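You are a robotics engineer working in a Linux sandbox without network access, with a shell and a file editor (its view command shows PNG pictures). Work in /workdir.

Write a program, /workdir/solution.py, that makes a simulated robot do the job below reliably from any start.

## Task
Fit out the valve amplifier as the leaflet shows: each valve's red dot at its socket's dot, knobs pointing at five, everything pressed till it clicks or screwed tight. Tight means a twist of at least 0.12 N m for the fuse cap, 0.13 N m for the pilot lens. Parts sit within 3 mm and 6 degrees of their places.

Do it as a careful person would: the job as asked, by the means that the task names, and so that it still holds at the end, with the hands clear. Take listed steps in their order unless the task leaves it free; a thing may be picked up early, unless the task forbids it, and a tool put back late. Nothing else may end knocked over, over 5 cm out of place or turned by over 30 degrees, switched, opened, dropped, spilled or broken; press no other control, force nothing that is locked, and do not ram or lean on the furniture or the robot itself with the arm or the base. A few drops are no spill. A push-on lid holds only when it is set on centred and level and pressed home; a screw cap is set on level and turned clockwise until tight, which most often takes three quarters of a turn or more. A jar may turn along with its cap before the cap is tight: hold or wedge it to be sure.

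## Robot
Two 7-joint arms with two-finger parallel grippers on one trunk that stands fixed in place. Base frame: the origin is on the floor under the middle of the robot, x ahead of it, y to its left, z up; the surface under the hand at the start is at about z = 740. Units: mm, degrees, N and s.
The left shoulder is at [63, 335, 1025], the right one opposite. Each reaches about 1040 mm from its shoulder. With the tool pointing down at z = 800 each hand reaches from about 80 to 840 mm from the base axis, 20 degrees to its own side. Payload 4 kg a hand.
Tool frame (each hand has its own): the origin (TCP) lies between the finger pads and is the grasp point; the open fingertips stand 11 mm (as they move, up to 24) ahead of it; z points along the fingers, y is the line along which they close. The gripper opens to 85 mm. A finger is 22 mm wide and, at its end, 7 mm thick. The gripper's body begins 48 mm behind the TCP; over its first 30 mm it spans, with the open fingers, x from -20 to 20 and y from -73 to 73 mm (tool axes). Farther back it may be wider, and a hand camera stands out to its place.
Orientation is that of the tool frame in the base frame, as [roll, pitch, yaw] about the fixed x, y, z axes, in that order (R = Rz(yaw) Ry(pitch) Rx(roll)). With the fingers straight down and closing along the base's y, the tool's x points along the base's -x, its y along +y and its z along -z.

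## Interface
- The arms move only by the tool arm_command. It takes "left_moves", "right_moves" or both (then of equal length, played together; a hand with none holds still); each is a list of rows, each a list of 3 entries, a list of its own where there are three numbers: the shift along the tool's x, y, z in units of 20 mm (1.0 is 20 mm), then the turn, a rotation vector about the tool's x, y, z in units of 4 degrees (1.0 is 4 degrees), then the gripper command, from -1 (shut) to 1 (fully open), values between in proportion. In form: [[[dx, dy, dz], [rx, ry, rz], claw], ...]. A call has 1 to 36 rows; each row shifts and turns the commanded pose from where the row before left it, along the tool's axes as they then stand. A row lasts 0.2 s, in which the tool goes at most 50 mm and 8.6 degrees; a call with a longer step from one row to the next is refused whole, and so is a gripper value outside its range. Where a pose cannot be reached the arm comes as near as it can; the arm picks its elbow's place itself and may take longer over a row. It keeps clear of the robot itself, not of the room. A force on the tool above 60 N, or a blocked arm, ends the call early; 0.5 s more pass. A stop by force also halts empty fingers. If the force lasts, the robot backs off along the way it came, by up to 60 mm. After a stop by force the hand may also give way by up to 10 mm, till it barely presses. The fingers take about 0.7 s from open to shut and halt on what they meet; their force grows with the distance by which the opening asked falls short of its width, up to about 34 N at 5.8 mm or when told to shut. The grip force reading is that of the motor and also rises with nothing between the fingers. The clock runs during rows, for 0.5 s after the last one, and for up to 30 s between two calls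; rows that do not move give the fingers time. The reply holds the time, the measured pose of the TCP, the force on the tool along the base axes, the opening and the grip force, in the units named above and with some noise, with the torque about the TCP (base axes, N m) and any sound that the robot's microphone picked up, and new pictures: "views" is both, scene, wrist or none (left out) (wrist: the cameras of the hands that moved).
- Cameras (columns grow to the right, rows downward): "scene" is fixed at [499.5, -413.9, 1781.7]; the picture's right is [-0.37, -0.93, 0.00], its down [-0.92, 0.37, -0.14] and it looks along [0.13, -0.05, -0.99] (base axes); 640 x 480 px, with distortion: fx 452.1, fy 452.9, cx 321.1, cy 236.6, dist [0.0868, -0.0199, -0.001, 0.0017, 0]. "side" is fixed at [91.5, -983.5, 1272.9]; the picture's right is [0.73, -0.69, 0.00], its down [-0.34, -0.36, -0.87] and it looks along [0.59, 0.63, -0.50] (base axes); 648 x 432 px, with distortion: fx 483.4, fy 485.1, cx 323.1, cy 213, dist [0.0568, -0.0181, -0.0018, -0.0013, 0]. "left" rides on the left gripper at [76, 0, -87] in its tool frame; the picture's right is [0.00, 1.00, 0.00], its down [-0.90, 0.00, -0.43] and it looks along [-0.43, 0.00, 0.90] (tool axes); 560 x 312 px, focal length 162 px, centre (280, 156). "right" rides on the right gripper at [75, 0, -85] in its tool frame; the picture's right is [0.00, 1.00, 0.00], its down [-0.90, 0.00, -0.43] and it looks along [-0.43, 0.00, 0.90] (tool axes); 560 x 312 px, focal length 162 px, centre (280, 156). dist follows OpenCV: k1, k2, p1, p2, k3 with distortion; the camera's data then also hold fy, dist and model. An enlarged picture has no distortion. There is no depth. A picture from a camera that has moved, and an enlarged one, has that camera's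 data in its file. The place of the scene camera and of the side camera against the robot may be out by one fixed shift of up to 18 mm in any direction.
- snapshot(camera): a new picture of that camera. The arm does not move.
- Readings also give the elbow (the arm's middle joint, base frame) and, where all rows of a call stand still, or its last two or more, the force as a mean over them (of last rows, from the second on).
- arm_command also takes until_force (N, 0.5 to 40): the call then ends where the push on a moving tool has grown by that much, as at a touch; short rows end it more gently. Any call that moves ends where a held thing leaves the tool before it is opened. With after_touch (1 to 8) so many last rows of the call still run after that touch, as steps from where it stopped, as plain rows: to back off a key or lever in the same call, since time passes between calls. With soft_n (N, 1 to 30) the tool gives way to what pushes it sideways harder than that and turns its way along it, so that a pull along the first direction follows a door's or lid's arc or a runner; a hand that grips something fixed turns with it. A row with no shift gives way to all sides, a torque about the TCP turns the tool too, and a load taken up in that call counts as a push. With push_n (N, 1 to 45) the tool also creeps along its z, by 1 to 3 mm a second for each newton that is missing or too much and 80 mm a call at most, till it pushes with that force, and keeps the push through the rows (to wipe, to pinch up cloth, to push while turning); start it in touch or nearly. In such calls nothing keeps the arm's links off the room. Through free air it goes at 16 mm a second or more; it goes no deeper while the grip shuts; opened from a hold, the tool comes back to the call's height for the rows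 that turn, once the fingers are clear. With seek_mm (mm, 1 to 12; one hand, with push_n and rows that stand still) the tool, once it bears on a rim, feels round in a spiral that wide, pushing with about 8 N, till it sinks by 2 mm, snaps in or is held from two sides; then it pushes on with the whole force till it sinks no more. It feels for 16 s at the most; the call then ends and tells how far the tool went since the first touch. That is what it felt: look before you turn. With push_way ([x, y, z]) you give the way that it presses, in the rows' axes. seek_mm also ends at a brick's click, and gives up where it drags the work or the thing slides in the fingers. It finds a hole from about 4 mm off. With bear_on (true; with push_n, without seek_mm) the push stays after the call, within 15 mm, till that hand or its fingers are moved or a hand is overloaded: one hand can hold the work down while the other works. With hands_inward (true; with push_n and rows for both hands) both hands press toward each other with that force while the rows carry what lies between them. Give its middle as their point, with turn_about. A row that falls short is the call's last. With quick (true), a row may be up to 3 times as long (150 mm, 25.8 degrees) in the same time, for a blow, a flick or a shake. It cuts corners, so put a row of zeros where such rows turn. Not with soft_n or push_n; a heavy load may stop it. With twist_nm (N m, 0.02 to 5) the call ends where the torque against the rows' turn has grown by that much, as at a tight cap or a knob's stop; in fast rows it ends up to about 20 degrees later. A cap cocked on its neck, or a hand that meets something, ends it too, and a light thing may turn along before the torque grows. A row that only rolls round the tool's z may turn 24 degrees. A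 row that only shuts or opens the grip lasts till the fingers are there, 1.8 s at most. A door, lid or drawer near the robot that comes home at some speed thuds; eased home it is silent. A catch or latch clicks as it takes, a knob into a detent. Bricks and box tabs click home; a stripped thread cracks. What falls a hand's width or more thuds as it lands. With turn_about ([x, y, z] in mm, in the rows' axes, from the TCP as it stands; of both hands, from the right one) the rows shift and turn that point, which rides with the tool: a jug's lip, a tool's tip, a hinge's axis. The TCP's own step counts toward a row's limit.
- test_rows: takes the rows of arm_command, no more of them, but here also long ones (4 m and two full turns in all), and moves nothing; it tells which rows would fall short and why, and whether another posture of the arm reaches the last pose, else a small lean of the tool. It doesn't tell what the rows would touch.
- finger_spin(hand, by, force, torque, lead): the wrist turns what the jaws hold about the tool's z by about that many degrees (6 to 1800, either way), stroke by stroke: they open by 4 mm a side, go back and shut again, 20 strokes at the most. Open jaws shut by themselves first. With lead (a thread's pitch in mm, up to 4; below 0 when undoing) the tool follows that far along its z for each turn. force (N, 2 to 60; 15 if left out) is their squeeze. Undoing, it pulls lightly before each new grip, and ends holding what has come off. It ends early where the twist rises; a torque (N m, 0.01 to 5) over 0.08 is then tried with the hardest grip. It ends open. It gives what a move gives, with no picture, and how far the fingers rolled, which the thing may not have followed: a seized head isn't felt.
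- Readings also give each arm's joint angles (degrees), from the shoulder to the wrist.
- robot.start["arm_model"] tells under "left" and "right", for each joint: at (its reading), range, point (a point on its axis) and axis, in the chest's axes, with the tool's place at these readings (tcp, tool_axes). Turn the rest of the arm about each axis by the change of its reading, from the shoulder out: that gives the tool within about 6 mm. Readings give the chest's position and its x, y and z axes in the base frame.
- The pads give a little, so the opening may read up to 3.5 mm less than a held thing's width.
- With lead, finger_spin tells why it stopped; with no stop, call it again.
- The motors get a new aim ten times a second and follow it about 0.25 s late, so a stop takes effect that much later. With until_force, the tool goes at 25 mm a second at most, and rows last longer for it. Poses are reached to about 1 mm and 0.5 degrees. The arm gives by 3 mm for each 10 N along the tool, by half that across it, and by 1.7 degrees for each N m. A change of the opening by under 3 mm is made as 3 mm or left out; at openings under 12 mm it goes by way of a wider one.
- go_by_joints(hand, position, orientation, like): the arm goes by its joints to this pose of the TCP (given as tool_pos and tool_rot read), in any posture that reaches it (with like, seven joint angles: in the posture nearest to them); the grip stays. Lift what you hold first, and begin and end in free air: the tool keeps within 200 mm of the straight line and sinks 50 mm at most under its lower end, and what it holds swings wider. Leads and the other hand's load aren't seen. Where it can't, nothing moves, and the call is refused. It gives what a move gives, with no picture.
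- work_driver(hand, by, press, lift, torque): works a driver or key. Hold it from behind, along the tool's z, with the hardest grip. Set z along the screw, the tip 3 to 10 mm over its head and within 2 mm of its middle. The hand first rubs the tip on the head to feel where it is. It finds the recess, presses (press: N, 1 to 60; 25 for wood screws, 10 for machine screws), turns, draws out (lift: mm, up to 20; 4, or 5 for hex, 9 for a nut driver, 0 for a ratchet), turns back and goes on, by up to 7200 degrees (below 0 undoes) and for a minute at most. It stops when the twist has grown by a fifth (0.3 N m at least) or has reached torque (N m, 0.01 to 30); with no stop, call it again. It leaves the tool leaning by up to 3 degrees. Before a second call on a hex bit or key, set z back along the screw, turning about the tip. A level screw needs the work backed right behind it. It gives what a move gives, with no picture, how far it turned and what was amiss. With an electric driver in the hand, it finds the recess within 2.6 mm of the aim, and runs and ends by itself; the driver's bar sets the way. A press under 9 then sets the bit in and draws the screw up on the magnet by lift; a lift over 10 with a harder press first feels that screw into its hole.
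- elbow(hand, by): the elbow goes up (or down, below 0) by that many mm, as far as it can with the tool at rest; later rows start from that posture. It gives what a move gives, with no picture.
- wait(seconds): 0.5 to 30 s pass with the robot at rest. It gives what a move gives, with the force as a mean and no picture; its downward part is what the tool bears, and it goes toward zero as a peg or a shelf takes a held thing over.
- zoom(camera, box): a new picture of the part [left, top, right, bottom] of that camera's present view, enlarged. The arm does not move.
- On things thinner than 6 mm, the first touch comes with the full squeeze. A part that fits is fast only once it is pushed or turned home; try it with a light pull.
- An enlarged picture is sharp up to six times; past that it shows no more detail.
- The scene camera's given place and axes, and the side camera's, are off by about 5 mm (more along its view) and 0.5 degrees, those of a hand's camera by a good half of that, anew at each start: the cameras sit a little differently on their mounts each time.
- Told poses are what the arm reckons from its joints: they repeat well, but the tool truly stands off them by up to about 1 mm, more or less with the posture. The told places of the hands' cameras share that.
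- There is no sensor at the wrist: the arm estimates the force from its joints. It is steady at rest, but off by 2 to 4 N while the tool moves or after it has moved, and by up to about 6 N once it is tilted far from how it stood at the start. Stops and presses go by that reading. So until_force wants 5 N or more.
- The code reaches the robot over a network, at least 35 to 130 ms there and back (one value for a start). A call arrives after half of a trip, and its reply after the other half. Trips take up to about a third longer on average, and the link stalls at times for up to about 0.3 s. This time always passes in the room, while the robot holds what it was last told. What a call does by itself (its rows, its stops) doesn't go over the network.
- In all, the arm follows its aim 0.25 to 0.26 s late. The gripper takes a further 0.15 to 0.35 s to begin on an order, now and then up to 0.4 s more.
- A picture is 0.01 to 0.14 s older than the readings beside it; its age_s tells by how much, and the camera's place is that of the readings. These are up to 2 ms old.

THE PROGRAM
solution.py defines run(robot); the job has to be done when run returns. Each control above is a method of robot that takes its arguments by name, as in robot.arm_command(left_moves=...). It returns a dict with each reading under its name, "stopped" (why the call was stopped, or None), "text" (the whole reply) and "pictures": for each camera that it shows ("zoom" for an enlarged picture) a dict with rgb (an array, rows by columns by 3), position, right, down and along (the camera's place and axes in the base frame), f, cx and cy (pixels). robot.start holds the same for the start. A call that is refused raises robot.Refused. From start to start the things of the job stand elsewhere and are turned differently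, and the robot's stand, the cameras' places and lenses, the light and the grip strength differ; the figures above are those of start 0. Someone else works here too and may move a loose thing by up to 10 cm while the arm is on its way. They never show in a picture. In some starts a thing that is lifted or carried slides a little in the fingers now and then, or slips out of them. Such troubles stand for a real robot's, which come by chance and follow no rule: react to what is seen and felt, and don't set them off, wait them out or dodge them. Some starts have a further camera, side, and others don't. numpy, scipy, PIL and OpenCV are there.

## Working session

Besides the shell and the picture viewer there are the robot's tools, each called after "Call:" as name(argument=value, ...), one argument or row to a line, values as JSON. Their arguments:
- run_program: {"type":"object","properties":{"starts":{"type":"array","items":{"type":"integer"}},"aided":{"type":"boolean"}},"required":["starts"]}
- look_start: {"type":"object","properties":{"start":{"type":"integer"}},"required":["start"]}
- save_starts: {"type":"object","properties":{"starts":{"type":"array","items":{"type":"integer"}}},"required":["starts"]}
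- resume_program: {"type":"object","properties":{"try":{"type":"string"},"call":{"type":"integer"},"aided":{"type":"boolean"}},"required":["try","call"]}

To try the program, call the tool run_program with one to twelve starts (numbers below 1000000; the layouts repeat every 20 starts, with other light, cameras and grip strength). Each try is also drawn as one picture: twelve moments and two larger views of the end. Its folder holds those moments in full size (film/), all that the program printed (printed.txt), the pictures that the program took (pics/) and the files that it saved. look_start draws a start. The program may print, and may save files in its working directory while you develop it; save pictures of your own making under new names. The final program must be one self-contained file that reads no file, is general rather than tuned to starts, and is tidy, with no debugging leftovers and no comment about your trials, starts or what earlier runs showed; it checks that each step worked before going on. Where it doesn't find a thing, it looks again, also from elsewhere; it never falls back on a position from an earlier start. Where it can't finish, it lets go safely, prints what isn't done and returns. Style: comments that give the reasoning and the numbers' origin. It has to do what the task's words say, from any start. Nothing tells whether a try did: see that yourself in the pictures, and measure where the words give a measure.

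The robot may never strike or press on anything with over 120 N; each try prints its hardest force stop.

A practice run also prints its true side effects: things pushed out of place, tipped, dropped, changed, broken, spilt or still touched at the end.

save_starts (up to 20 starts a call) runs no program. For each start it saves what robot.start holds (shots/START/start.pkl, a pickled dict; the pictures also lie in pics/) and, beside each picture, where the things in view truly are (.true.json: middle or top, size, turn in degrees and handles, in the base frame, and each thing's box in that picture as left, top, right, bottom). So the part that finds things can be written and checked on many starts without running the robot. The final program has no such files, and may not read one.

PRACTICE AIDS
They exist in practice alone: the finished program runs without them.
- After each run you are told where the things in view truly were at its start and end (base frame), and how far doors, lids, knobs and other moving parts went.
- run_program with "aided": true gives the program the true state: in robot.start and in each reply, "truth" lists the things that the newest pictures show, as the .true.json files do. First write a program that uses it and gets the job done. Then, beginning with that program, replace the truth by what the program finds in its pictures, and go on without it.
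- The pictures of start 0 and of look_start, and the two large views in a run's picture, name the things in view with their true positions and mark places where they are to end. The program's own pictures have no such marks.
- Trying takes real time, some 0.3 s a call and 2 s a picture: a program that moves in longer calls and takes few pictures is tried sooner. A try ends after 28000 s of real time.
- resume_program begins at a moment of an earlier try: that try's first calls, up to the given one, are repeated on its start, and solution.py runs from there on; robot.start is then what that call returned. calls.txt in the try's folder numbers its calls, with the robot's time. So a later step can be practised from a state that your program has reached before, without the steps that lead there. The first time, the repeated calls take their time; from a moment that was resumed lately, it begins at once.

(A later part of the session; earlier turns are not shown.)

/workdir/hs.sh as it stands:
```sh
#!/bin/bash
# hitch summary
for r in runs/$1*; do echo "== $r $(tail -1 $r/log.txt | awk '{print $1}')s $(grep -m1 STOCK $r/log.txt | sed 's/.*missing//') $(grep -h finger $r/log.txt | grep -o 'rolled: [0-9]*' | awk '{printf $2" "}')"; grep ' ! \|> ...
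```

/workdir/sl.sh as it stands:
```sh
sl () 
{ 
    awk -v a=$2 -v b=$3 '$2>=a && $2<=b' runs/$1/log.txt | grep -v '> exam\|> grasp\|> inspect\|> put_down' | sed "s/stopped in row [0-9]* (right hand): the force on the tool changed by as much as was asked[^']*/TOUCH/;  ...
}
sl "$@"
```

```bash
cd /workdir; W=200 ./sl.sh 073_start315 690 760; sed -n '5,20p' runs/073_start315/elbow.txt | cut -c1-120
```

```text
690 > fit_part guard rail [739.1 -657.4 844.4] yaw0.1
692 < examine guard rail [843.4 -222.3 814.4] yaw91.9 s1.34
694 < examine guard rail [795.5 -224.3 814.4] yaw92.0 s1.34
694 > install guard rail [795.5 -224.3 814.4] yaw92.0 s1.34 ([-3. 1.3 145.1], A[0. 18. -8.], 9.50, 29.50) guard rail [739.1 -657.4 844.4] yaw0.1
699 {until_force: 8} [794.4 -227.3 888.7] F [1.5 3. 0.3] w 30.0 []
706 {until_force: 8} [736.8 -657.2 943.] F [0.1 2.5 0.6] w 8.0 []
707 {until_force: 6.0} [736.2 -657.3 918.7] F [-0.1 2.2 2.6] w 8.0 []
708 {until_force: 6.0} [736.2 -657.3 918.7] F [-0.2 2.3 3.8] w 8.0 []
709 {push_n: 20, soft_n: 2} [736. -657. 918.4] F [0.3 4.4 19.] w 8.0 []
715 < inspect guard rail [739.1 -657.8 844.4] yaw-0.0
715 < install True
715 > fit_part guard rail [738.8 -323.4 844.4] yaw0.1
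718 < examine guard rail [854.5 -221.3 814.4] yaw91.8 s1.37
718 > install guard rail [854.5 -221.3 814.4] yaw91.8 s1.37 ([-1.7 3.2 144.9], A[0. 10. -20.], 9.50, 29.50) guard rail [738.8 -323.4 844.4] yaw0.1
723 {until_force: 8} [851.4 -223.5 890.2] F [0.1 2.8 0.3] w 29.6 []
729 {until_force: 8} [736.9 -322.8 945.8] F [-0.4 1.2 -0.2] w 8.0 []
730 {until_force: 6.0} [736.8 -323.1 920.6] F [1. 1.8 1.4] w 8.0 []
731 {until_force: 6.0} [736.9 -323. 920.5] F [0.4 1.8 2.8] w 8.0 []
732 {push_n: 20, soft_n: 2} [737.4 -322.1 920.5] F [-1.2 1.4 21.7] w 8.0 []
738 < inspect guard rail [739. -323.6 844.4] yaw-0.0
738 < install True
697 arm_command 789.7 -227.7 921.5 92.0 18.0 -8.1 440.0 -364.0 1202.9 -4.3 65.3 -24.7 25.5 4.8 82.2 88.1
699 arm_command 794.4 -227.3 888.7 92.0 18.0 -8.1 445.1 -365.8 1191.1 -4.5 67.1 -24.6 27.6 4.9 78.5 88.8
700 arm_command 794.0 -227.3 888.5 91.9 18.0 -7.9 445.9 -366.0 1189.1 -4.4 67.3 -24.5 27.0 4.9 79.1 88.8
701 arm_command 794.3 -227.5 919.2 91.9 18.0 -8.0 445.0 -360.1 1193.1 -3.6 66.8 -24.4 22.1 4.8 84.0 88.3
702 arm_command 772.2 -228.0 918.8 92.0 18.0 -8.1 424.0 -375.8 1230.9 -6.3 61.1 -25.1 35.8 4.4 76.4 87.8
704 arm_command 736.2 -657.8 1017.2 0.2 18.0 -0.8 365.0 -516.9 1245.8 -30.7 58.4 -8.6 20.0 -0.2 85.5 27.4
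705 arm_command 736.5 -657.4 968.1 0.2 18.0 -0.8 356.8 -518.0 1255.8 -31.5 56.8 -8.8 32.5 -0.3 74.6 28.0
706 arm_command 736.8 -657.2 943.0 0.2 18.0 -0.8 357.1 -519.9 1254.9 -31.7 57.0 -8.9 36.6 -0.3 70.4 28.3
707 arm_command 736.2 -657.3 918.7 0.2 18.0 -0.7 358.0 -522.0 1251.0 -32.0 57.5 -8.9 40.0 -0.4 66.5 28.6
708 arm_command 736.2 -657.3 918.7 0.2 18.0 -0.7 357.9 -522.1 1252.0 -32.0 57.5 -8.9 40.1 -0.4 66.4 28.6
709 arm_command 736.0 -657.0 918.4 -0.1 19.1 -1.1 353.0 -521.0 1258.0 -32.2 56.5 -9.0 42.9 -0.5 63.6 28.6
710 arm_command 736.1 -657.6 918.4 0.0 18.8 -0.8 354.9 -523.0 1254.9 -32.3 56.9 -9.1 41.8 -0.7 64.6 28.8
711 arm_command 736.1 -657.8 917.7 0.0 18.8 -0.8 354.3 -522.9 1256.1 -32.3 56.8 -9.1 42.0 -0.7 64.5 28.8
712 arm_command 736.1 -657.8 917.8 0.0 18.8 -0.8 354.3 -522.9 1256.1 -32.3 56.8 -9.1 42.0 -0.7 64.5 28.8
713 arm_command 734.2 -656.6 931.3 0.0 16.5 -0.6 362.0 -520.2 1247.9 -31.3 58.1 -8.2 35.9 -0.2 71.3 27.9
714 arm_command 687.3 -658.1 1001.6 -0.1 15.1 0.1 326.9 -514.9 1292.1 -33.7 50.7 -8.6 38.3 -0.7 78.1 29.0
```

Call:
resume_program(
  try="072_start315",
  call=690,
)

```text
start 315: the program ran to its end; ended at 1833 s after 70 calls; force stops 0; side effects: none; picture: runs/074_start315/film.png
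truly, at the start (base frame, mm): pilot bulb middle [564.0, -792.0, 752.0], turned 118.0 degrees; guard rail middle [796.0, -223.0, 814.0], turned 2.0 degrees; guard rail middle [844.0, -221.0, 814.0], turned 2.0 degrees; rectifier valve middle [722.0, -147.0, 791.0], turned -67.0 degrees; power valve middle [662.0, -145.0, 798.0], turned -132.0 degrees; power valve middle [476.0, -177.0, 756.0], turned 26.0 degrees; preamp valve middle [720.0, -203.0, 782.0], turned -122.0 degrees; shield can middle [428.0, -313.0, 754.0], turned -51.0 degrees; preamp valve middle [629.0, -295.0, 750.0], turned -78.0 degrees; shield can middle [478.0, -591.0, 754.0], turned -157.0 degrees; preamp valve middle [531.0, -336.0, 750.0], turned 108.0 degrees; shield can middle [592.0, -572.0, 754.0], turned -82.0 degrees; pointer knob middle [446.0, -465.0, 750.0], turned 128.0 degrees; pointer knob middle [554.0, -638.0, 750.0], turned -10.0 degrees; pointer knob middle [562.0, -726.0, 750.0], turned -153.0 degrees; fuse cap middle [635.0, -716.0, 750.0], turned 133.0 degrees
truly, at the end (base frame, mm): guard rail middle [741.0, -658.0, 844.0], turned -90.0 degrees; guard rail middle [740.0, -323.0, 844.0], turned -90.0 degrees; rectifier valve middle [795.0, -443.0, 838.0], turned -89.0 degrees; power valve middle [795.0, -545.0, 845.0], turned -91.0 degrees; power valve middle [795.0, -494.0, 845.0], turned -90.0 degrees; shield can middle [734.0, -470.0, 826.0], turned -78.0 degrees; shield can middle [734.0, -522.0, 826.0], turned 14.0 degrees; shield can middle [734.0, -574.0, 826.0], turned -98.0 degrees; pointer knob middle [677.0, -590.0, 808.0], turned -90.0 degrees; pointer knob middle [677.0, -525.0, 808.0], turned -90.0 degrees; pointer knob middle [677.0, -460.0, 808.0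], turned -89.0 degrees; fuse cap middle [728.0, -390.0, 807.0], turned 154.0 degrees; pilot lens middle [678.0, -390.0, 811.0], turned 63.0 degrees; valve amplifier chassis middle [740.0, -490.0, 798.0], turned -90.0 degrees; valve rack middle [660.0, -171.0, 750.0], turned -92.0 degrees; rail block middle [836.0, -221.0, 752.0], turned -89.0 degrees
```

Call:
resume_program(
  try="072_start315",
  call=690,
)

```text
start 315: the program ran to its end; ended at 1799 s after 50 calls; force stops 0; side effects: none; picture: runs/075_start315/film.png
truly, at the start (base frame, mm): pilot bulb middle [564.0, -792.0, 752.0], turned 118.0 degrees; guard rail middle [796.0, -223.0, 814.0], turned 2.0 degrees; guard rail middle [844.0, -221.0, 814.0], turned 2.0 degrees; rectifier valve middle [722.0, -147.0, 791.0], turned -67.0 degrees; power valve middle [662.0, -145.0, 798.0], turned -132.0 degrees; power valve middle [476.0, -177.0, 756.0], turned 26.0 degrees; preamp valve middle [720.0, -203.0, 782.0], turned -122.0 degrees; shield can middle [428.0, -313.0, 754.0], turned -51.0 degrees; preamp valve middle [629.0, -295.0, 750.0], turned -78.0 degrees; shield can middle [478.0, -591.0, 754.0], turned -157.0 degrees; preamp valve middle [531.0, -336.0, 750.0], turned 108.0 degrees; shield can middle [592.0, -572.0, 754.0], turned -82.0 degrees; pointer knob middle [446.0, -465.0, 750.0], turned 128.0 degrees; pointer knob middle [554.0, -638.0, 750.0], turned -10.0 degrees; pointer knob middle [562.0, -726.0, 750.0], turned -153.0 degrees; fuse cap middle [635.0, -716.0, 750.0], turned 133.0 degrees
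truly, at the end (base frame, mm): guard rail middle [741.0, -658.0, 844.0], turned -90.0 degrees; guard rail middle [740.0, -323.0, 844.0], turned -90.0 degrees; rectifier valve middle [795.0, -443.0, 838.0], turned -89.0 degrees; power valve middle [795.0, -545.0, 845.0], turned -91.0 degrees; power valve middle [795.0, -494.0, 845.0], turned -90.0 degrees; shield can middle [734.0, -470.0, 826.0], turned -78.0 degrees; shield can middle [734.0, -522.0, 826.0], turned 14.0 degrees; shield can middle [734.0, -574.0, 826.0], turned -98.0 degrees; pointer knob middle [677.0, -590.0, 808.0], turned -90.0 degrees; pointer knob middle [677.0, -525.0, 808.0], turned -90.0 degrees; pointer knob middle [677.0, -460.0, 808.0], turned -89.0 degrees; fuse cap middle [728.0, -390.0, 807.0], turned 154.0 degrees; pilot lens middle [678.0, -390.0, 811.0], turned 63.0 degrees; valve amplifier chassis middle [740.0, -490.0, 798.0], turned -90.0 degrees; valve rack middle [660.0, -171.0, 750.0], turned -92.0 degrees; rail block middle [836.0, -221.0, 752.0], turned -89.0 degrees
```

```bash
cd /workdir; for r in 074 075; do W=150 ./sl.sh ${r}_start315 694 712; done
```

```text
694 < examine guard rail [795.4 -224.3 814.4] yaw92.2 s1.34
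694 > install guard rail [795.4 -224.3 814.4] yaw92.2 s1.34 ([-3. 1.3 145.1], A[0. 18. -8.], 9.50, 29.50) guard rail [739.1 -657.4 844.4] yaw0.1
699 {until_force: 8} [794.9 -227.4 889.6] F [0.9 2.9 0.8] w 30.0 []
706 {until_force: 8} [736.2 -656.9 947.1] F [0.7 2.9 1.7] w 8.0 []
707 {until_force: 6.0} [736.4 -657.3 946.] F [1. 1.2 -0.7] w 8.0 [TOUCH]
709 {until_force: 6.0} [735.7 -655.8 945.7] F [-0.9 3.6 0.] w 8.0 [TOUCH]
711 {until_force: 6.0} [736.2 -658.6 945.2] F [1. 4.2 -2.] w 8.0 [TOUCH]
694 < examine guard rail [795.4 -224.6 814.4] yaw92.0 s1.34
694 > install guard rail [795.4 -224.6 814.4] yaw92.0 s1.34 ([-3. 1.3 145.1], A[0. 18. -8.], 9.50, 29.50) guard rail [739.1 -657.4 844.4] yaw0.1
699 {until_force: 8} [794.9 -227.4 889.1] F [0.9 1.5 0.9] w 30.0 []
706 {until_force: 8} [736.5 -657.2 945.7] F [1.4 2.6 4.7] w 8.0 []
707 {until_force: 6.0} [736.9 -657.7 944.7] F [2.1 3.3 1.] w 8.0 [TOUCH]
709 {until_force: 6.0} [736.2 -656.3 937.] F [3.6 2.6 -0.4] w 8.0 []
710 {until_force: 6.0} [736. -657.5 925.3] F [-0.2 2.3 0.6] w 8.0 [TOUCH]
711 {push_n: 20, soft_n: 2} [735.6 -657. 924.9] F [-4. 3.9 18.] w 8.0 []
```

Call:
run_program(
  starts=[319,320,322,323,324,325,326,333,335,336,339,341],
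)

```text
start 319: the program ran to its end; ended at 1614 s after 672 calls; force stops 0; side effects: none; picture: runs/076_start319/film.png
truly, at the start (base frame, mm): pilot bulb middle [770.0, -845.0, 752.0], turned -135.0 degrees; guard rail middle [791.0, -180.0, 814.0], turned 2.0 degrees; guard rail middle [839.0, -178.0, 814.0], turned 2.0 degrees; rectifier valve middle [709.0, -150.0, 791.0], turned -65.0 degrees; power valve middle [649.0, -151.0, 798.0], turned -130.0 degrees; power valve middle [505.0, -232.0, 756.0], turned -179.0 degrees; preamp valve middle [710.0, -206.0, 782.0], turned -120.0 degrees; shield can middle [430.0, -452.0, 754.0], turned -7.0 degrees; preamp valve middle [650.0, -207.0, 782.0], turned -45.0 degrees; shield can middle [472.0, -358.0, 754.0], turned 6.0 degrees; preamp valve middle [592.0, -265.0, 750.0], turned -169.0 degrees; shield can middle [542.0, -417.0, 754.0], turned 111.0 degrees; pointer knob middle [550.0, -525.0, 750.0], turned -44.0 degrees; pointer knob middle [569.0, -652.0, 750.0], turned -34.0 degrees; pointer knob middle [433.0, -657.0, 750.0], turned 103.0 degrees; fuse cap middle [597.0, -581.0, 750.0], turned 127.0 degrees
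truly, at the end (base frame, mm): pilot bulb middle [678.0, -390.0, 806.0], turned -75.0 degrees; guard rail middle [741.0, -657.0, 844.0], turned -90.0 degrees; guard rail middle [741.0, -323.0, 844.0], turned -90.0 degrees; rectifier valve middle [795.0, -443.0, 838.0], turned -90.0 degrees; power valve middle [795.0, -545.0, 845.0], turned -89.0 degrees; power valve middle [795.0, -494.0, 845.0], turned -90.0 degrees; preamp valve middle [734.0, -522.0, 823.0], turned -91.0 degrees; shield can middle [734.0, -522.0, 826.0], turned 33.0 degrees; preamp valve middle [734.0, -470.0, 823.0], turned -90.0 degrees; shield can middle [734.0, -470.0, 826.0], turned 43.0 degrees; preamp valve middle [734.0, -574.0, 823.0], turned -90.0 degrees; shield can middle [734.0, -574.0, 826.0], turned 64.0 degrees; pointer knob middle [677.0, -460.0, 808.0], turned -90.0 degrees; pointer knob middle [677.0, -525.0, 808.0], turned -88.0 degrees; pointer knob middle [677.0, -590.0, 808.0], turned -89.0 degrees; fuse cap middle [728.0, -390.0, 807.0], turned 175.0 degrees

start 320: the program ran to its end; ended at 1531 s after 647 calls; force stops 0; side effects: none; picture: runs/076_start320/film.png
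truly, at the start (base frame, mm): glass fuse middle [659.0, -757.0, 760.0], turned -74.0 degrees; pilot bulb middle [451.0, -705.0, 752.0], turned -8.0 degrees; guard rail middle [805.0, -179.0, 814.0], turned 0.0 degrees; guard rail middle [853.0, -179.0, 814.0], turned 0.0 degrees; rectifier valve middle [717.0, -192.0, 791.0], turned -65.0 degrees; power valve middle [657.0, -192.0, 798.0], turned -130.0 degrees; power valve middle [488.0, -140.0, 756.0], turned 52.0 degrees; preamp valve middle [717.0, -248.0, 782.0], turned -120.0 degrees; shield can middle [535.0, -373.0, 754.0], turned -19.0 degrees; preamp valve middle [657.0, -248.0, 782.0], turned -45.0 degrees; shield can middle [504.0, -288.0, 754.0], turned 133.0 degrees; preamp valve middle [522.0, -233.0, 750.0], turned 163.0 degrees; shield can middle [559.0, -447.0, 754.0], turned 109.0 degrees; pointer knob middle [519.0, -527.0, 750.0], turned 77.0 degrees; pointer knob middle [586.0, -546.0, 750.0], turned 45.0 degrees; pointer knob middle [466.0, -533.0, 750.0], turned -35.0 degrees
truly, at the end (base frame, mm): glass fuse middle [728.0, -390.0, 798.0], turned -44.0 degrees; pilot bulb middle [679.0, -390.0, 806.0], turned 38.0 degrees; guard rail middle [741.0, -657.0, 844.0], turned -90.0 degrees; guard rail middle [741.0, -323.0, 844.0], turned -90.0 degrees; rectifier valve middle [795.0, -443.0, 838.0], turned -90.0 degrees; power valve middle [795.0, -545.0, 845.0], turned -92.0 degrees; power valve middle [795.0, -494.0, 845.0], turned -89.0 degrees; preamp valve middle [734.0, -522.0, 823.0], turned -90.0 degrees; shield can middle [734.0, -470.0, 826.0], turned 40.0 degrees; preamp valve middle [734.0, -470.0, 823.0], turned -90.0 degrees; shield can middle [734.0, -522.0, 826.0],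 turned 44.0 degrees; preamp valve middle [734.0, -574.0, 823.0], turned -89.0 degrees; shield can middle [734.0, -574.0, 826.0], turned 48.0 degrees; pointer knob middle [677.0, -525.0, 808.0], turned -92.0 degrees; pointer knob middle [677.0, -590.0, 808.0], turned -91.0 degrees; pointer knob middle [677.0, -460.0, 808.0], turned -88.0 degrees

start 322: the program ran to its end; ended at 2025 s after 843 calls; force stops 0; side effects: none; picture: runs/076_start322/film.png
truly, at the start (base frame, mm): pilot bulb middle [475.0, -680.0, 752.0], turned -28.0 degrees; guard rail middle [713.0, -210.0, 814.0], turned 5.0 degrees; guard rail middle [761.0, -206.0, 814.0], turned 5.0 degrees; rectifier valve middle [624.0, -153.0, 756.0], turned -86.0 degrees; power valve middle [563.0, -117.0, 756.0], turned -85.0 degrees; power valve middle [451.0, -188.0, 756.0], turned 147.0 degrees; preamp valve middle [592.0, -294.0, 750.0], turned 89.0 degrees; shield can middle [587.0, -435.0, 754.0], turned 130.0 degrees; preamp valve middle [562.0, -247.0, 782.0], turned -58.0 degrees; shield can middle [443.0, -420.0, 754.0], turned -44.0 degrees; preamp valve middle [484.0, -283.0, 750.0], turned -116.0 degrees; shield can middle [592.0, -508.0, 754.0], turned -20.0 degrees; pointer knob middle [493.0, -587.0, 750.0], turned -13.0 degrees; pointer knob middle [572.0, -609.0, 750.0], turned 114.0 degrees; pointer knob middle [415.0, -580.0, 750.0], turned -160.0 degrees; fuse cap middle [535.0, -533.0, 750.0], turned 94.0 degrees
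truly, at the end (base frame, mm): pilot bulb middle [678.0, -390.0, 806.0], turned 14.0 degrees; guard rail middle [741.0, -657.0, 844.0], turned -90.0 degrees; guard rail middle [741.0, -323.0, 844.0], turned -90.0 degrees; rectifier valve middle [795.0, -443.0, 838.0], turned -91.0 degrees; power valve middle [795.0, -545.0, 845.0], turned -89.0 degrees; power valve middle [795.0, -494.0, 845.0], turned -90.0 degrees; preamp valve middle [734.0, -574.0, 823.0], turned -90.0 degrees; shield can middle [734.0, -522.0, 826.0], turned 44.0 degrees; preamp valve middle [734.0, -470.0, 823.0], turned -91.0 degrees; shield can middle [734.0, -470.0, 826.0], turned -75.0 degrees; preamp valve middle [734.0, -522.0, 823.0], turned -90.0 degrees; shield can middle [734.0, -574.0, 826.0], turned -15.0 degrees; pointer knob middle [677.0, -525.0, 808.0], turned -90.0 degrees; pointer knob middle [677.0, -590.0, 808.0], turned -91.0 degrees; pointer knob middle [677.0, -460.0, 808.0], turned -88.0 degrees; fuse cap middle [728.0, -390.0, 807.0], turned 134.0 degrees

start 323: the program ran to its end; ended at 1688 s after 710 calls; force stops 0; side effects: none; picture: runs/076_start323/film.png
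truly, at the start (base frame, mm): glass fuse middle [626.0, -714.0, 760.0], turned -99.0 degrees; pilot bulb middle [566.0, -597.0, 752.0], turned 113.0 degrees; guard rail middle [794.0, -207.0, 814.0], turned 11.0 degrees; guard rail middle [841.0, -198.0, 814.0], turned 11.0 degrees; rectifier valve middle [661.0, -128.0, 756.0], turned -119.0 degrees; power valve middle [646.0, -193.0, 798.0], turned -129.0 degrees; power valve middle [474.0, -172.0, 756.0], turned -108.0 degrees; preamp valve middle [708.0, -248.0, 782.0], turned -119.0 degrees; shield can middle [607.0, -539.0, 754.0], turned -96.0 degrees; preamp valve middle [648.0, -249.0, 782.0], turned -44.0 degrees; shield can middle [549.0, -498.0, 754.0], turned -160.0 degrees; preamp valve middle [508.0, -272.0, 750.0], turned -37.0 degrees; shield can middle [565.0, -406.0, 754.0], turned 7.0 degrees; pointer knob middle [483.0, -480.0, 750.0], turned -73.0 degrees; pointer knob middle [609.0, -636.0, 750.0], turned -166.0 degrees; pointer knob middle [494.0, -715.0, 750.0], turned 80.0 degrees
truly, at the end (base frame, mm): glass fuse middle [728.0, -390.0, 798.0], turned -69.0 degrees; pilot bulb middle [678.0, -390.0, 806.0], turned 143.0 degrees; guard rail middle [740.0, -657.0, 844.0], turned 90.0 degrees; guard rail middle [740.0, -323.0, 844.0], turned 90.0 degrees; rectifier valve middle [795.0, -443.0, 838.0], turned -89.0 degrees; power valve middle [795.0, -545.0, 845.0], turned -90.0 degrees; power valve middle [795.0, -494.0, 845.0], turned -90.0 degrees; preamp valve middle [734.0, -522.0, 823.0], turned -90.0 degrees; shield can middle [734.0, -574.0, 826.0], turned -91.0 degrees; preamp valve middle [734.0, -470.0, 823.0], turned -90.0 degrees; shield can middle [734.0, -522.0, 826.0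], turned -104.0 degrees; preamp valve middle [734.0, -574.0, 823.0], turned -90.0 degrees; shield can middle [734.0, -470.0, 826.0], turned 41.0 degrees; pointer knob middle [677.0, -460.0, 808.0], turned -90.0 degrees; pointer knob middle [677.0, -590.0, 808.0], turned -91.0 degrees; pointer knob middle [677.0, -525.0, 808.0], turned -90.0 degrees

start 324: the program ran to its end; ended at 2504 s after 998 calls; force stops 0; side effects: none; picture: runs/076_start324/film.png
truly, at the start (base frame, mm): pilot bulb middle [425.0, -678.0, 752.0], turned 1.0 degrees; guard rail middle [805.0, -217.0, 814.0], turned -2.0 degrees; guard rail middle [853.0, -219.0, 814.0], turned -2.0 degrees; rectifier valve middle [658.0, -125.0, 756.0], turned 93.0 degrees; power valve middle [645.0, -189.0, 798.0], turned -130.0 degrees; power valve middle [384.0, -274.0, 756.0], turned -47.0 degrees; preamp valve middle [746.0, -220.0, 750.0], turned -178.0 degrees; shield can middle [582.0, -449.0, 754.0], turned -128.0 degrees; preamp valve middle [627.0, -293.0, 750.0], turned -98.0 degrees; shield can middle [479.0, -217.0, 754.0], turned -10.0 degrees; preamp valve middle [485.0, -271.0, 750.0], turned -112.0 degrees; shield can middle [569.0, -369.0, 754.0], turned -154.0 degrees; pointer knob middle [532.0, -572.0, 750.0], turned 67.0 degrees; pointer knob middle [563.0, -520.0, 750.0], turned -91.0 degrees; pointer knob middle [506.0, -679.0, 750.0], turned 29.0 degrees; fuse cap middle [473.0, -843.0, 750.0], turned -140.0 degrees
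truly, at the end (base frame, mm): pilot bulb middle [679.0, -390.0, 806.0], turned 46.0 degrees; guard rail middle [740.0, -657.0, 844.0], turned -90.0 degrees; guard rail middle [740.0, -323.0, 844.0], turned -90.0 degrees; rectifier valve middle [795.0, -443.0, 838.0], turned -90.0 degrees; power valve middle [795.0, -545.0, 845.0], turned -90.0 degrees; power valve middle [795.0, -494.0, 845.0], turned -91.0 degrees; preamp valve middle [734.0, -522.0, 823.0], turned -90.0 degrees; shield can middle [734.0, -522.0, 826.0], turned 43.0 degrees; preamp valve middle [734.0, -574.0, 823.0], turned -89.0 degrees; shield can middle [734.0, -470.0, 826.0], turned 87.0 degrees; preamp valve middle [734.0, -470.0, 823.0], turned -90.0 degrees; shield can middle [734.0, -574.0, 826.0], turned -62.0 degrees; pointer knob middle [677.0, -525.0, 808.0], turned -87.0 degrees; pointer knob middle [677.0, -460.0, 808.0], turned -89.0 degrees; pointer knob middle [677.0, -590.0, 808.0], turned -90.0 degrees; fuse cap middle [728.0, -390.0, 807.0], turned -117.0 degrees

start 325: the program ran to its end; ended at 1685 s after 719 calls; force stops 0; side effects: none; picture: runs/076_start325/film.png
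truly, at the start (base frame, mm): glass fuse middle [778.0, -784.0, 760.0], turned -100.0 degrees; pilot bulb middle [579.0, -443.0, 752.0], turned 105.0 degrees; guard rail middle [788.0, -195.0, 814.0], turned 1.0 degrees; guard rail middle [836.0, -194.0, 814.0], turned 1.0 degrees; rectifier valve middle [674.0, -107.0, 756.0], turned -8.0 degrees; power valve middle [645.0, -189.0, 798.0], turned -130.0 degrees; power valve middle [481.0, -315.0, 756.0], turned -3.0 degrees; preamp valve middle [705.0, -245.0, 782.0], turned -120.0 degrees; shield can middle [499.0, -624.0, 754.0], turned 30.0 degrees; preamp valve middle [645.0, -245.0, 782.0], turned -45.0 degrees; shield can middle [602.0, -379.0, 754.0], turned -3.0 degrees; preamp valve middle [426.0, -348.0, 750.0], turned 65.0 degrees; shield can middle [445.0, -403.0, 754.0], turned 82.0 degrees; pointer knob middle [452.0, -509.0, 750.0], turned -90.0 degrees; pointer knob middle [601.0, -588.0, 750.0], turned 117.0 degrees; pointer knob middle [619.0, -713.0, 750.0], turned -62.0 degrees
truly, at the end (base frame, mm): glass fuse middle [728.0, -390.0, 798.0], turned -100.0 degrees; pilot bulb middle [678.0, -390.0, 806.0], turned 120.0 degrees; guard rail middle [741.0, -657.0, 844.0], turned -90.0 degrees; guard rail middle [740.0, -323.0, 844.0], turned -90.0 degrees; rectifier valve middle [795.0, -443.0, 838.0], turned -90.0 degrees; power valve middle [795.0, -545.0, 845.0], turned -89.0 degrees; power valve middle [795.0, -494.0, 845.0], turned -90.0 degrees; preamp valve middle [734.0, -522.0, 823.0], turned -91.0 degrees; shield can middle [734.0, -470.0, 826.0], turned 61.0 degrees; preamp valve middle [734.0, -470.0, 823.0], turned -90.0 degrees; shield can middle [734.0, -522.0, 826.0],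 turned -43.0 degrees; preamp valve middle [734.0, -574.0, 823.0], turned -90.0 degrees; shield can middle [734.0, -574.0, 826.0], turned -46.0 degrees; pointer knob middle [677.0, -460.0, 808.0], turned -91.0 degrees; pointer knob middle [677.0, -590.0, 808.0], turned -90.0 degrees; pointer knob middle [677.0, -525.0, 808.0], turned -90.0 degrees

start 326: the program ran to its end; ended at 1727 s after 736 calls; force stops 0; side effects: none; picture: runs/076_start326/film.png
truly, at the start (base frame, mm): glass fuse middle [601.0, -718.0, 760.0], turned -103.0 degrees; pilot bulb middle [488.0, -667.0, 752.0], turned -56.0 degrees; guard rail middle [804.0, -198.0, 814.0], turned 2.0 degrees; guard rail middle [852.0, -197.0, 814.0], turned 2.0 degrees; rectifier valve middle [716.0, -98.0, 756.0], turned 63.0 degrees; power valve middle [642.0, -128.0, 756.0], turned 97.0 degrees; power valve middle [518.0, -111.0, 756.0], turned -17.0 degrees; preamp valve middle [721.0, -260.0, 782.0], turned -122.0 degrees; shield can middle [562.0, -409.0, 754.0], turned 154.0 degrees; preamp valve middle [661.0, -258.0, 782.0], turned -47.0 degrees; shield can middle [495.0, -318.0, 754.0], turned -64.0 degrees; preamp valve middle [496.0, -220.0, 750.0], turned -168.0 degrees; shield can middle [577.0, -476.0, 754.0], turned -23.0 degrees; pointer knob middle [521.0, -575.0, 750.0], turned 33.0 degrees; pointer knob middle [579.0, -561.0, 750.0], turned 73.0 degrees; pointer knob middle [442.0, -546.0, 750.0], turned -84.0 degrees
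truly, at the end (base frame, mm): glass fuse middle [728.0, -390.0, 798.0], turned -72.0 degrees; pilot bulb middle [678.0, -390.0, 806.0], turned -11.0 degrees; guard rail middle [741.0, -658.0, 844.0], turned -90.0 degrees; guard rail middle [740.0, -323.0, 844.0], turned -90.0 degrees; rectifier valve middle [795.0, -443.0, 838.0], turned -90.0 degrees; power valve middle [795.0, -494.0, 845.0], turned -90.0 degrees; power valve middle [795.0, -545.0, 845.0], turned -90.0 degrees; preamp valve middle [734.0, -522.0, 823.0], turned -92.0 degrees; shield can middle [734.0, -574.0, 826.0], turned -61.0 degrees; preamp valve middle [734.0, -470.0, 823.0], turned -90.0 degrees; shield can middle [734.0, -470.0, 826.0], turned -91.0 degrees; preamp valve middle [734.0, -574.0, 823.0], turned -90.0 degrees; shield can middle [734.0, -522.0, 826.0], turned -105.0 degrees; pointer knob middle [677.0, -525.0, 808.0], turned -90.0 degrees; pointer knob middle [677.0, -590.0, 808.0], turned -90.0 degrees; pointer knob middle [677.0, -460.0, 807.0], turned -92.0 degrees

start 333: the program ran to its end; ended at 1964 s after 836 calls; force stops 0; side effects: none; picture: runs/076_start333/film.png
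truly, at the start (base frame, mm): glass fuse middle [543.0, -708.0, 760.0], turned -72.0 degrees; pilot bulb middle [475.0, -762.0, 752.0], turned 37.0 degrees; guard rail middle [792.0, -222.0, 814.0], turned 0.0 degrees; guard rail middle [840.0, -223.0, 814.0], turned 0.0 degrees; rectifier valve middle [688.0, -109.0, 756.0], turned -174.0 degrees; power valve middle [657.0, -93.0, 756.0], turned 174.0 degrees; power valve middle [539.0, -112.0, 756.0], turned -142.0 degrees; preamp valve middle [749.0, -243.0, 750.0], turned -12.0 degrees; shield can middle [457.0, -182.0, 754.0], turned -81.0 degrees; preamp valve middle [645.0, -245.0, 782.0], turned -45.0 degrees; shield can middle [469.0, -403.0, 754.0], turned -169.0 degrees; preamp valve middle [521.0, -258.0, 750.0], turned 152.0 degrees; shield can middle [574.0, -315.0, 754.0], turned -60.0 degrees; pointer knob middle [579.0, -383.0, 750.0], turned 66.0 degrees; pointer knob middle [544.0, -546.0, 750.0], turned 146.0 degrees; pointer knob middle [473.0, -541.0, 750.0], turned -44.0 degrees
truly, at the end (base frame, mm): glass fuse middle [728.0, -390.0, 798.0], turned -26.0 degrees; pilot bulb middle [678.0, -390.0, 806.0], turned 82.0 degrees; guard rail middle [740.0, -657.0, 844.0], turned -90.0 degrees; guard rail middle [740.0, -323.0, 844.0], turned -90.0 degrees; rectifier valve middle [795.0, -443.0, 838.0], turned -90.0 degrees; power valve middle [795.0, -494.0, 845.0], turned -91.0 degrees; power valve middle [795.0, -545.0, 845.0], turned -90.0 degrees; preamp valve middle [734.0, -574.0, 823.0], turned -90.0 degrees; shield can middle [734.0, -470.0, 826.0], turned 43.0 degrees; preamp valve middle [734.0, -470.0, 823.0], turned -90.0 degrees; shield can middle [734.0, -574.0, 826.0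], turned -60.0 degrees; preamp valve middle [734.0, -522.0, 823.0], turned -90.0 degrees; shield can middle [734.0, -522.0, 826.0], turned 87.0 degrees; pointer knob middle [677.0, -590.0, 808.0], turned -91.0 degrees; pointer knob middle [677.0, -525.0, 808.0], turned -90.0 degrees; pointer knob middle [677.0, -460.0, 808.0], turned -90.0 degrees

start 335: the program ran to its end; ended at 1814 s after 751 calls; force stops 0; side effects: none; picture: runs/076_start335/film.png
truly, at the start (base frame, mm): glass fuse middle [686.0, -770.0, 760.0], turned -110.0 degrees; pilot bulb middle [564.0, -792.0, 752.0], turned 118.0 degrees; guard rail middle [796.0, -222.0, 814.0], turned 2.0 degrees; guard rail middle [844.0, -221.0, 814.0], turned 2.0 degrees; rectifier valve middle [722.0, -146.0, 791.0], turned -67.0 degrees; power valve middle [662.0, -144.0, 798.0], turned -132.0 degrees; power valve middle [476.0, -177.0, 756.0], turned 26.0 degrees; preamp valve middle [720.0, -202.0, 782.0], turned -122.0 degrees; shield can middle [428.0, -313.0, 754.0], turned -51.0 degrees; preamp valve middle [629.0, -294.0, 750.0], turned -78.0 degrees; shield can middle [478.0, -591.0, 754.0], turned -157.0 degrees; preamp valve middle [531.0, -336.0, 750.0], turned 108.0 degrees; shield can middle [593.0, -572.0, 754.0], turned -82.0 degrees; pointer knob middle [447.0, -464.0, 750.0], turned 128.0 degrees; pointer knob middle [554.0, -638.0, 750.0], turned -10.0 degrees; pointer knob middle [563.0, -725.0, 750.0], turned -153.0 degrees
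truly, at the end (base frame, mm): glass fuse middle [728.0, -389.0, 798.0], turned -79.0 degrees; pilot bulb middle [678.0, -390.0, 806.0], turned -161.0 degrees; guard rail middle [740.0, -657.0, 844.0], turned 90.0 degrees; guard rail middle [741.0, -323.0, 844.0], turned -90.0 degrees; rectifier valve middle [795.0, -443.0, 838.0], turned -90.0 degrees; power valve middle [795.0, -545.0, 845.0], turned -89.0 degrees; power valve middle [795.0, -494.0, 845.0], turned -90.0 degrees; preamp valve middle [734.0, -470.0, 823.0], turned -91.0 degrees; shield can middle [734.0, -470.0, 826.0], turned 47.0 degrees; preamp valve middle [734.0, -574.0, 823.0], turned -90.0 degrees; shield can middle [734.0, -522.0, 826.0], turned 42.0 degrees; preamp valve middle [734.0, -522.0, 823.0], turned -89.0 degrees; shield can middle [734.0, -574.0, 826.0], turned -90.0 degrees; pointer knob middle [677.0, -590.0, 808.0], turned -90.0 degrees; pointer knob middle [677.0, -525.0, 808.0], turned -89.0 degrees; pointer knob middle [677.0, -460.0, 808.0], turned -90.0 degrees

start 336: the program ran to its end; ended at 1453 s after 662 calls; force stops 0; side effects: none; picture: runs/076_start336/film.png
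truly, at the start (base frame, mm): glass fuse middle [619.0, -723.0, 760.0], turned -104.0 degrees; pilot bulb middle [584.0, -857.0, 752.0], turned -58.0 degrees; guard rail middle [797.0, -176.0, 814.0], turned 2.0 degrees; guard rail middle [845.0, -174.0, 814.0], turned 2.0 degrees; rectifier valve middle [705.0, -189.0, 791.0], turned -65.0 degrees; power valve middle [656.0, -112.0, 756.0], turned 131.0 degrees; power valve middle [470.0, -145.0, 756.0], turned 40.0 degrees; preamp valve middle [703.0, -286.0, 750.0], turned 81.0 degrees; shield can middle [410.0, -390.0, 754.0], turned 170.0 degrees; preamp valve middle [645.0, -245.0, 782.0], turned -45.0 degrees; shield can middle [742.0, -126.0, 754.0], turned 128.0 degrees; preamp valve middle [541.0, -226.0, 750.0], turned 1.0 degrees; shield can middle [602.0, -323.0, 754.0], turned 52.0 degrees; pointer knob middle [493.0, -489.0, 750.0], turned 27.0 degrees; pointer knob middle [553.0, -509.0, 750.0], turned -119.0 degrees; pointer knob middle [480.0, -617.0, 750.0], turned 80.0 degrees
truly, at the end (base frame, mm): glass fuse middle [619.0, -723.0, 760.0], turned -104.0 degrees; pilot bulb middle [584.0, -857.0, 752.0], turned -58.0 degrees; guard rail middle [797.0, -176.0, 814.0], turned 2.0 degrees; guard rail middle [845.0, -174.0, 814.0], turned 2.0 degrees; rectifier valve middle [795.0, -443.0, 838.0], turned -89.0 degrees; power valve middle [795.0, -494.0, 845.0], turned -90.0 degrees; power valve middle [795.0, -545.0, 846.0], turned -90.0 degrees; preamp valve middle [734.0, -574.0, 823.0], turned -91.0 degrees; shield can middle [410.0, -390.0, 754.0], turned 170.0 degrees; preamp valve middle [734.0, -470.0, 823.0], turned -89.0 degrees; shield can middle [734.0, -470.0, 826.0], turned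 -77.0 degrees; preamp valve middle [735.0, -522.0, 823.0], turned -90.0 degrees; shield can middle [444.0, -545.0, 768.0], turned 58.0 degrees; pointer knob middle [493.0, -489.0, 750.0], turned 27.0 degrees; pointer knob middle [553.0, -509.0, 750.0], turned -119.0 degrees; pointer knob middle [480.0, -617.0, 750.0], turned 80.0 degrees
Stopped: the arm has no way there. Not fitted: shield can, shield can, pilot bulb, fuse, pilot lens, fuse cap, knob, knob, knob, guard rail, guard rail.

start 339: the program ran to its end; ended at 1840 s after 765 calls; force stops 0; side effects: none; picture: runs/076_start339/film.png
truly, at the start (base frame, mm): pilot bulb middle [770.0, -845.0, 752.0], turned -135.0 degrees; guard rail middle [791.0, -180.0, 814.0], turned 2.0 degrees; guard rail middle [839.0, -178.0, 814.0], turned 2.0 degrees; rectifier valve middle [709.0, -150.0, 791.0], turned -65.0 degrees; power valve middle [649.0, -151.0, 798.0], turned -130.0 degrees; power valve middle [505.0, -232.0, 756.0], turned -179.0 degrees; preamp valve middle [710.0, -206.0, 782.0], turned -120.0 degrees; shield can middle [430.0, -452.0, 754.0], turned -7.0 degrees; preamp valve middle [650.0, -207.0, 782.0], turned -45.0 degrees; shield can middle [472.0, -358.0, 754.0], turned 6.0 degrees; preamp valve middle [592.0, -265.0, 750.0], turned -169.0 degrees; shield can middle [542.0, -417.0, 754.0], turned 111.0 degrees; pointer knob middle [550.0, -525.0, 750.0], turned -44.0 degrees; pointer knob middle [569.0, -652.0, 750.0], turned -34.0 degrees; pointer knob middle [433.0, -657.0, 750.0], turned 103.0 degrees; fuse cap middle [597.0, -581.0, 750.0], turned 127.0 degrees
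truly, at the end (base frame, mm): pilot bulb middle [678.0, -390.0, 806.0], turned -75.0 degrees; guard rail middle [741.0, -657.0, 844.0], turned -90.0 degrees; guard rail middle [741.0, -323.0, 844.0], turned -90.0 degrees; rectifier valve middle [795.0, -443.0, 838.0], turned -90.0 degrees; power valve middle [795.0, -545.0, 845.0], turned -89.0 degrees; power valve middle [795.0, -494.0, 845.0], turned -90.0 degrees; preamp valve middle [734.0, -522.0, 823.0], turned -90.0 degrees; shield can middle [734.0, -522.0, 826.0], turned 93.0 degrees; preamp valve middle [734.0, -470.0, 823.0], turned -90.0 degrees; shield can middle [734.0, -470.0, 826.0], turned 42.0 degrees; preamp valve middle [734.0, -574.0, 823.0], turned -90.0 degrees; shield can middle [734.0, -574.0, 826.0], turned 168.0 degrees; pointer knob middle [677.0, -460.0, 808.0], turned -90.0 degrees; pointer knob middle [677.0, -525.0, 808.0], turned -90.0 degrees; pointer knob middle [677.0, -590.0, 808.0], turned -91.0 degrees; fuse cap middle [728.0, -390.0, 807.0], turned 160.0 degrees

start 341: the program ran to its end; ended at 1987 s after 834 calls; force stops 0; side effects: none; picture: runs/076_start341/film.png
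truly, at the start (base frame, mm): pilot bulb middle [651.0, -696.0, 752.0], turned -67.0 degrees; guard rail middle [774.0, -175.0, 814.0], turned -16.0 degrees; guard rail middle [820.0, -188.0, 814.0], turned -16.0 degrees; rectifier valve middle [638.0, -114.0, 756.0], turned 64.0 degrees; power valve middle [610.0, -180.0, 798.0], turned -133.0 degrees; power valve middle [552.0, -131.0, 756.0], turned -87.0 degrees; preamp valve middle [709.0, -248.0, 750.0], turned -176.0 degrees; shield can middle [494.0, -375.0, 754.0], turned 112.0 degrees; preamp valve middle [608.0, -236.0, 782.0], turned -48.0 degrees; shield can middle [579.0, -353.0, 754.0], turned -51.0 degrees; preamp valve middle [495.0, -206.0, 750.0], turned 176.0 degrees; shield can middle [475.0, -612.0, 754.0], turned 8.0 degrees; pointer knob middle [569.0, -486.0, 750.0], turned -54.0 degrees; pointer knob middle [512.0, -532.0, 750.0], turned 108.0 degrees; pointer knob middle [599.0, -549.0, 750.0], turned 174.0 degrees; fuse cap middle [579.0, -416.0, 750.0], turned 121.0 degrees
truly, at the end (base frame, mm): pilot bulb middle [678.0, -390.0, 806.0], turned 38.0 degrees; guard rail middle [741.0, -657.0, 844.0], turned -90.0 degrees; guard rail middle [741.0, -323.0, 844.0], turned -90.0 degrees; rectifier valve middle [795.0, -443.0, 838.0], turned -91.0 degrees; power valve middle [795.0, -545.0, 845.0], turned -91.0 degrees; power valve middle [795.0, -494.0, 845.0], turned -89.0 degrees; preamp valve middle [734.0, -574.0, 823.0], turned -90.0 degrees; shield can middle [734.0, -522.0, 826.0], turned 31.0 degrees; preamp valve middle [735.0, -470.0, 823.0], turned -90.0 degrees; shield can middle [734.0, -574.0, 826.0], turned -75.0 degrees; preamp valve middle [734.0, -522.0, 823.0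], turned -90.0 degrees; shield can middle [734.0, -470.0, 826.0], turned 43.0 degrees; pointer knob middle [677.0, -460.0, 808.0], turned -90.0 degrees; pointer knob middle [677.0, -590.0, 808.0], turned -90.0 degrees; pointer knob middle [677.0, -525.0, 808.0], turned -90.0 degrees; fuse cap middle [728.0, -390.0, 807.0], turned 135.0 degrees
```

```bash
cd /workdir; ./hs.sh 076; W=220 ./sl.sh 076_start336 430 700 | grep -v elbow | head -70; tail -5 runs/076_start336/elbow.txt
```

```text
== runs/076_start319 1223s  {} 682 682 
== runs/076_start320 1118s  {} 692 682 
== runs/076_start322 1463s  {} 721 682 
226 ! put_down the power did not stay where it was put
226 ! restage the power did not stay where it was put
396 > nudge rack [569.1 -217.3 751.3] yaw166.4
746 ! grasp the knob is no longer where it was
== runs/076_start323 1226s  {} 692 681 
154 ! grasp the rectifier is no longer where it was
171 ! grasp the rectifier is no longer where it was
== runs/076_start324 1838s  {} 692 721 
224 arm_co {} [464.9 -568.5 876.2] F [-2. 0.3 -1.1] w 0.0 [stopped in row 5 (right hand): 
224 ! install stopped in row 5 (right hand): the held thing left the tool; the commanded p
224 > recover stopped in row 5 (right hand): the held thing left the tool; the commanded p
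279 arm_co {} [532.8 -545.1 875.7] F [-0.1 1.2 -1.3] w 0.0 [stopped in row 6 (right hand):
279 ! install stopped in row 6 (right hand): the held thing left the tool; the commanded p
279 > recover stopped in row 6 (right hand): the held thing left the tool; the commanded p
310 ! grasp the power is no longer where it was
435 > nudge preamp [746.2 -219.6 750.9] L-91
498 > nudge preamp [626.4 -293.9 750.9] L-8
584 arm_co {} [467.5 -440.8 835. ] F [-0.3 2.3 0.1] w 0.0 [stopped in row 24 (right hand):
584 ! put_down stopped in row 24 (right hand): the held thing left the tool; the commanded
584 ! restage stopped in row 24 (right hand): the held thing left the tool; the commanded 
584 > recover stopped in row 24 (right hand): the held thing left the tool; the commanded 
== runs/076_start325 1293s  {} 682 682 
336 ! grasp the shield can is no longer where it was
520 ! grasp the pilot lens is no longer where it was
== runs/076_start326 1273s  {'knob': 1} 692 682 
== runs/076_start333 1395s  {} 692 682 
134 > nudge rectifier [686.5 -109.2 756.7] L88
151 > nudge rectifier [698.9 -109.6 756.7] L89
292 ! grasp the power is no longer where it was
388 > nudge preamp [748.7 -242.6 751.1] L-99
633 ! grasp the pilot lens is no longer where it was
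== runs/076_start335 1346s  {'shield can': 1} 692 682 
689 ! install the arm does not get there
== runs/076_start336 1172s  {} 
322 > nudge preamp [706.5 -285.3 750.7] L168
457 ! install the arm has no way there
471 ! install the arm has no way there
485 ! install the arm has no way there
499 ! install the arm has no way there
513 ! install the arm has no way there
527 ! install the arm has no way there
541 ! install the arm has no way there
555 ! install the arm has no way there
569 ! install the arm has no way there
583 ! install the arm has no way there
597 ! install the arm has no way there
611 ! install the arm has no way there
625 ! install the arm has no way there
== runs/076_start339 1400s  {} 682 711 
433 ! grasp the fingers did not shut to the width of the shield can
== runs/076_start341 1464s  {} 682 688 
224 ! put_down the power did not stay where it was put
224 ! restage the power did not stay where it was put
379 > nudge preamp [708.1 -248.7 751.4] L-90
433 {until_force: 8} [600.3 -319.2 773.3] F [0.6 1.4 -0.6] w 41.2 []
442 {until_force: 5} [461.1 -532.9 769.6] F [1. -1.1 -0.3] w 27.6 [TOUCH]
451 < examine shield can [448.3 -547.7 767.8] yaw-120.0 s1.28
451 > install shield can [448.3 -547.7 767.8] yaw-120.0 s1.28 ([0. 0. 53.9], A[90. 0. 0.], 29, 49.00) shield can [736.1 -523. 825.8] yaw0.0
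456 {until_force: 8} [448.3 -547.6 793.7] F [-0.9 2. 0.4] w 49.2 []
457 ! install the arm has no way there
457 > recover the arm has no way there
460 {until_force: 5} [447. -545.9 793.9] F [0.2 1.4 0.4] w 28.4 [TOUCH]
465 < examine shield can [446.3 -546.4 767.8] yaw-120.0 s1.28
465 > install shield can [446.3 -546.4 767.8] yaw-120.0 s1.28 ([0. 0. 53.9], A[90. 0. 0.], 29, 49.00) shield can [736.1 -523. 825.8] yaw0.0
470 {until_force: 8} [446.3 -546.9 793.6] F [-0.8 1.3 0.2] w 49.2 []
471 ! install the arm has no way there
471 > recover the arm has no way there
474 {until_force: 5} [447.2 -546. 793.8] F [0.8 1. 0.6] w 28.4 [TOUCH]
479 < examine shield can [447.1 -546.4 767.8] yaw-120.0 s1.24
479 > install shield can [447.1 -546.4 767.8] yaw-120.0 s1.24 ([0. 0. 53.9], A[90. 0. 0.], 29, 49.00) shield can [736.1 -523. 825.8] yaw0.0
484 {until_force: 8} [446.9 -546.3 793.9] F [-1.4 1.2 0.2] w 49.2 []
485 ! install the arm has no way there
485 > recover the arm has no way there
488 {until_force: 5} [446.3 -546. 793.9] F [0.2 1. 0.7] w 28.4 [TOUCH]
493 < examine shield can [446.6 -545.9 767.8] yaw-120.0 s1.28
493 > install shield can [446.6 -545.9 767.8] yaw-120.0 s1.28 ([0. 0. 53.9], A[90. 0. 0.], 29, 49.00) shield can [736.1 -523. 825.8] yaw0.0
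498 {until_force: 8} [446.5 -545.2 793.6] F [0.1 0.4 0.6] w 49.2 []
499 ! install the arm has no way there
499 > recover the arm has no way there
502 {until_force: 5} [447.1 -545.9 793.5] F [0.4 0.2 0.2] w 28.4 [TOUCH]
507 < examine shield can [447.1 -546.3 767.8] yaw-120.0 s1.26
507 > install shield can [447.1 -546.3 767.8] yaw-120.0 s1.26 ([0. 0. 53.9], A[90. 0. 0.], 29, 49.00) shield can [736.1 -523. 825.8] yaw0.0
512 {until_force: 8} [446.7 -546.2 793.9] F [-0.5 -0.8 0.4] w 49.2 []
513 ! install the arm has no way there
513 > recover the arm has no way there
516 {until_force: 5} [446.8 -545.7 793.9] F [0.2 0.7 0.8] w 28.4 [TOUCH]
521 < examine shield can [447.1 -546.4 767.8] yaw-120.0 s1.28
521 > install shield can [447.1 -546.4 767.8] yaw-120.0 s1.28 ([0. 0. 53.9], A[90. 0. 0.], 29, 49.00) shield can [736.1 -523. 825.8] yaw0.0
526 {until_force: 8} [447.2 -545.6 793.6] F [0.5 1.4 -0.1] w 49.2 []
527 ! install the arm has no way there
527 > recover the arm has no way there
530 {until_force: 5} [447. -545.6 793.6] F [-0.6 0.4 0.4] w 28.4 [TOUCH]
535 < examine shield can [446.4 -545.7 767.8] yaw-120.0 s1.28
535 > install shield can [446.4 -545.7 767.8] yaw-120.0 s1.28 ([0. 0. 53.9], A[90. 0. 0.], 29, 49.00) shield can [736.1 -523. 825.8] yaw0.0
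540 {until_force: 8} [446.7 -545.7 793.1] F [-0.6 -0.7 -0.5] w 49.2 []
541 ! install the arm has no way there
541 > recover the arm has no way there
544 {until_force: 5} [447.4 -546.3 792.9] F [0.1 1.6 0.9] w 28.4 [TOUCH]
549 < examine shield can [446.8 -546.4 767.8] yaw-120.0 s1.27
549 > install shield can [446.8 -546.4 767.8] yaw-120.0 s1.27 ([0. 0. 53.9], A[90. 0. 0.], 29, 49.00) shield can [736.1 -523. 825.8] yaw0.0
554 {until_force: 8} [447.3 -546.4 793.7] F [-0.1 1. 0.4] w 49.2 []
555 ! install the arm has no way there
555 > recover the arm has no way there
558 {until_force: 5} [447.5 -545.9 793.5] F [0.6 0.8 1.] w 28.4 [TOUCH]
563 < examine shield can [447.4 -546.4 767.8] yaw-120.0 s1.27
563 > install shield can [447.4 -546.4 767.8] yaw-120.0 s1.27 ([0. 0. 53.9], A[90. 0. 0.], 29, 49.00) shield can [736.1 -523. 825.8] yaw0.0
568 {until_force: 8} [447.4 -546.2 793.2] F [-0.7 1. 1.] w 49.2 []
569 ! install the arm has no way there
569 > recover the arm has no way there
572 {until_force: 5} [447.9 -546.5 793.5] F [-0.1 1.3 0.6] w 28.4 [TOUCH]
577 < examine shield can [448.3 -546.4 767.8] yaw-120.0 s1.27
577 > install shield can [448.3 -546.4 767.8] yaw-120.0 s1.27 ([0. 0. 53.9], A[90. 0. 0.], 29, 49.00) shield can [736.1 -523. 825.8] yaw0.0
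582 {until_force: 8} [447.6 -546.4 793.7] F [-0.5 1.1 1.] w 49.2 []
583 ! install the arm has no way there
583 > recover the arm has no way there
586 {until_force: 5} [446.4 -545.4 793.8] F [-0.8 -0.1 1.1] w 28.4 [TOUCH]
591 < examine shield can [447.2 -545.9 767.8] yaw-120.0 s1.26
591 > install shield can [447.2 -545.9 767.8] yaw-120.0 s1.26 ([0. 0. 53.9], A[90. 0. 0.], 29, 49.00) shield can [736.1 -523. 825.8] yaw0.0
596 {until_force: 8} [447.5 -546. 793.5] F [0. 0.2 0.1] w 49.2 []
597 ! install the arm has no way there
597 > recover the arm has no way there
600 {until_force: 5} [447.2 -546.4 793.5] F [-0.5 0.4 0.2] w 28.4 [TOUCH]
605 < examine shield can [446.7 -546.5 767.8] yaw-120.0 s1.28
605 > install shield can [446.7 -546.5 767.8] yaw-120.0 s1.28 ([0. 0. 53.9], A[90. 0. 0.], 29, 49.00) shield can [736.1 -523. 825.8] yaw0.0
657 arm_command 446.4 -546.0 793.7 -29.9 0.0 0.1 287.1 -451.0 1356.9 -26.9 37.7 3.7 106.3 -4.0 36.1 3.2
658 arm_command 446.4 -546.0 793.7 -29.9 0.0 0.1 287.1 -451.0 1356.9 -26.9 37.7 3.7 106.3 -4.0 36.1 3.2
659 arm_command 446.3 -546.2 826.7 -29.9 0.0 0.1 269.1 -441.1 1372.8 -26.6 34.1 4.1 104.9 -3.6 41.1 2.9
660 arm_command 396.3 -545.8 883.3 -0.2 14.7 -0.3 142.9 -440.9 1422.1 -50.9 19.3 -13.8 121.3 -9.1 28.4 45.8
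662 arm_command 510.5 -480.0 1025.2 -20.3 10.0 -0.0 170.9 -385.9 1427.1 -24.1 17.2 -7.8 91.0 3.3 62.0 -4.7
```

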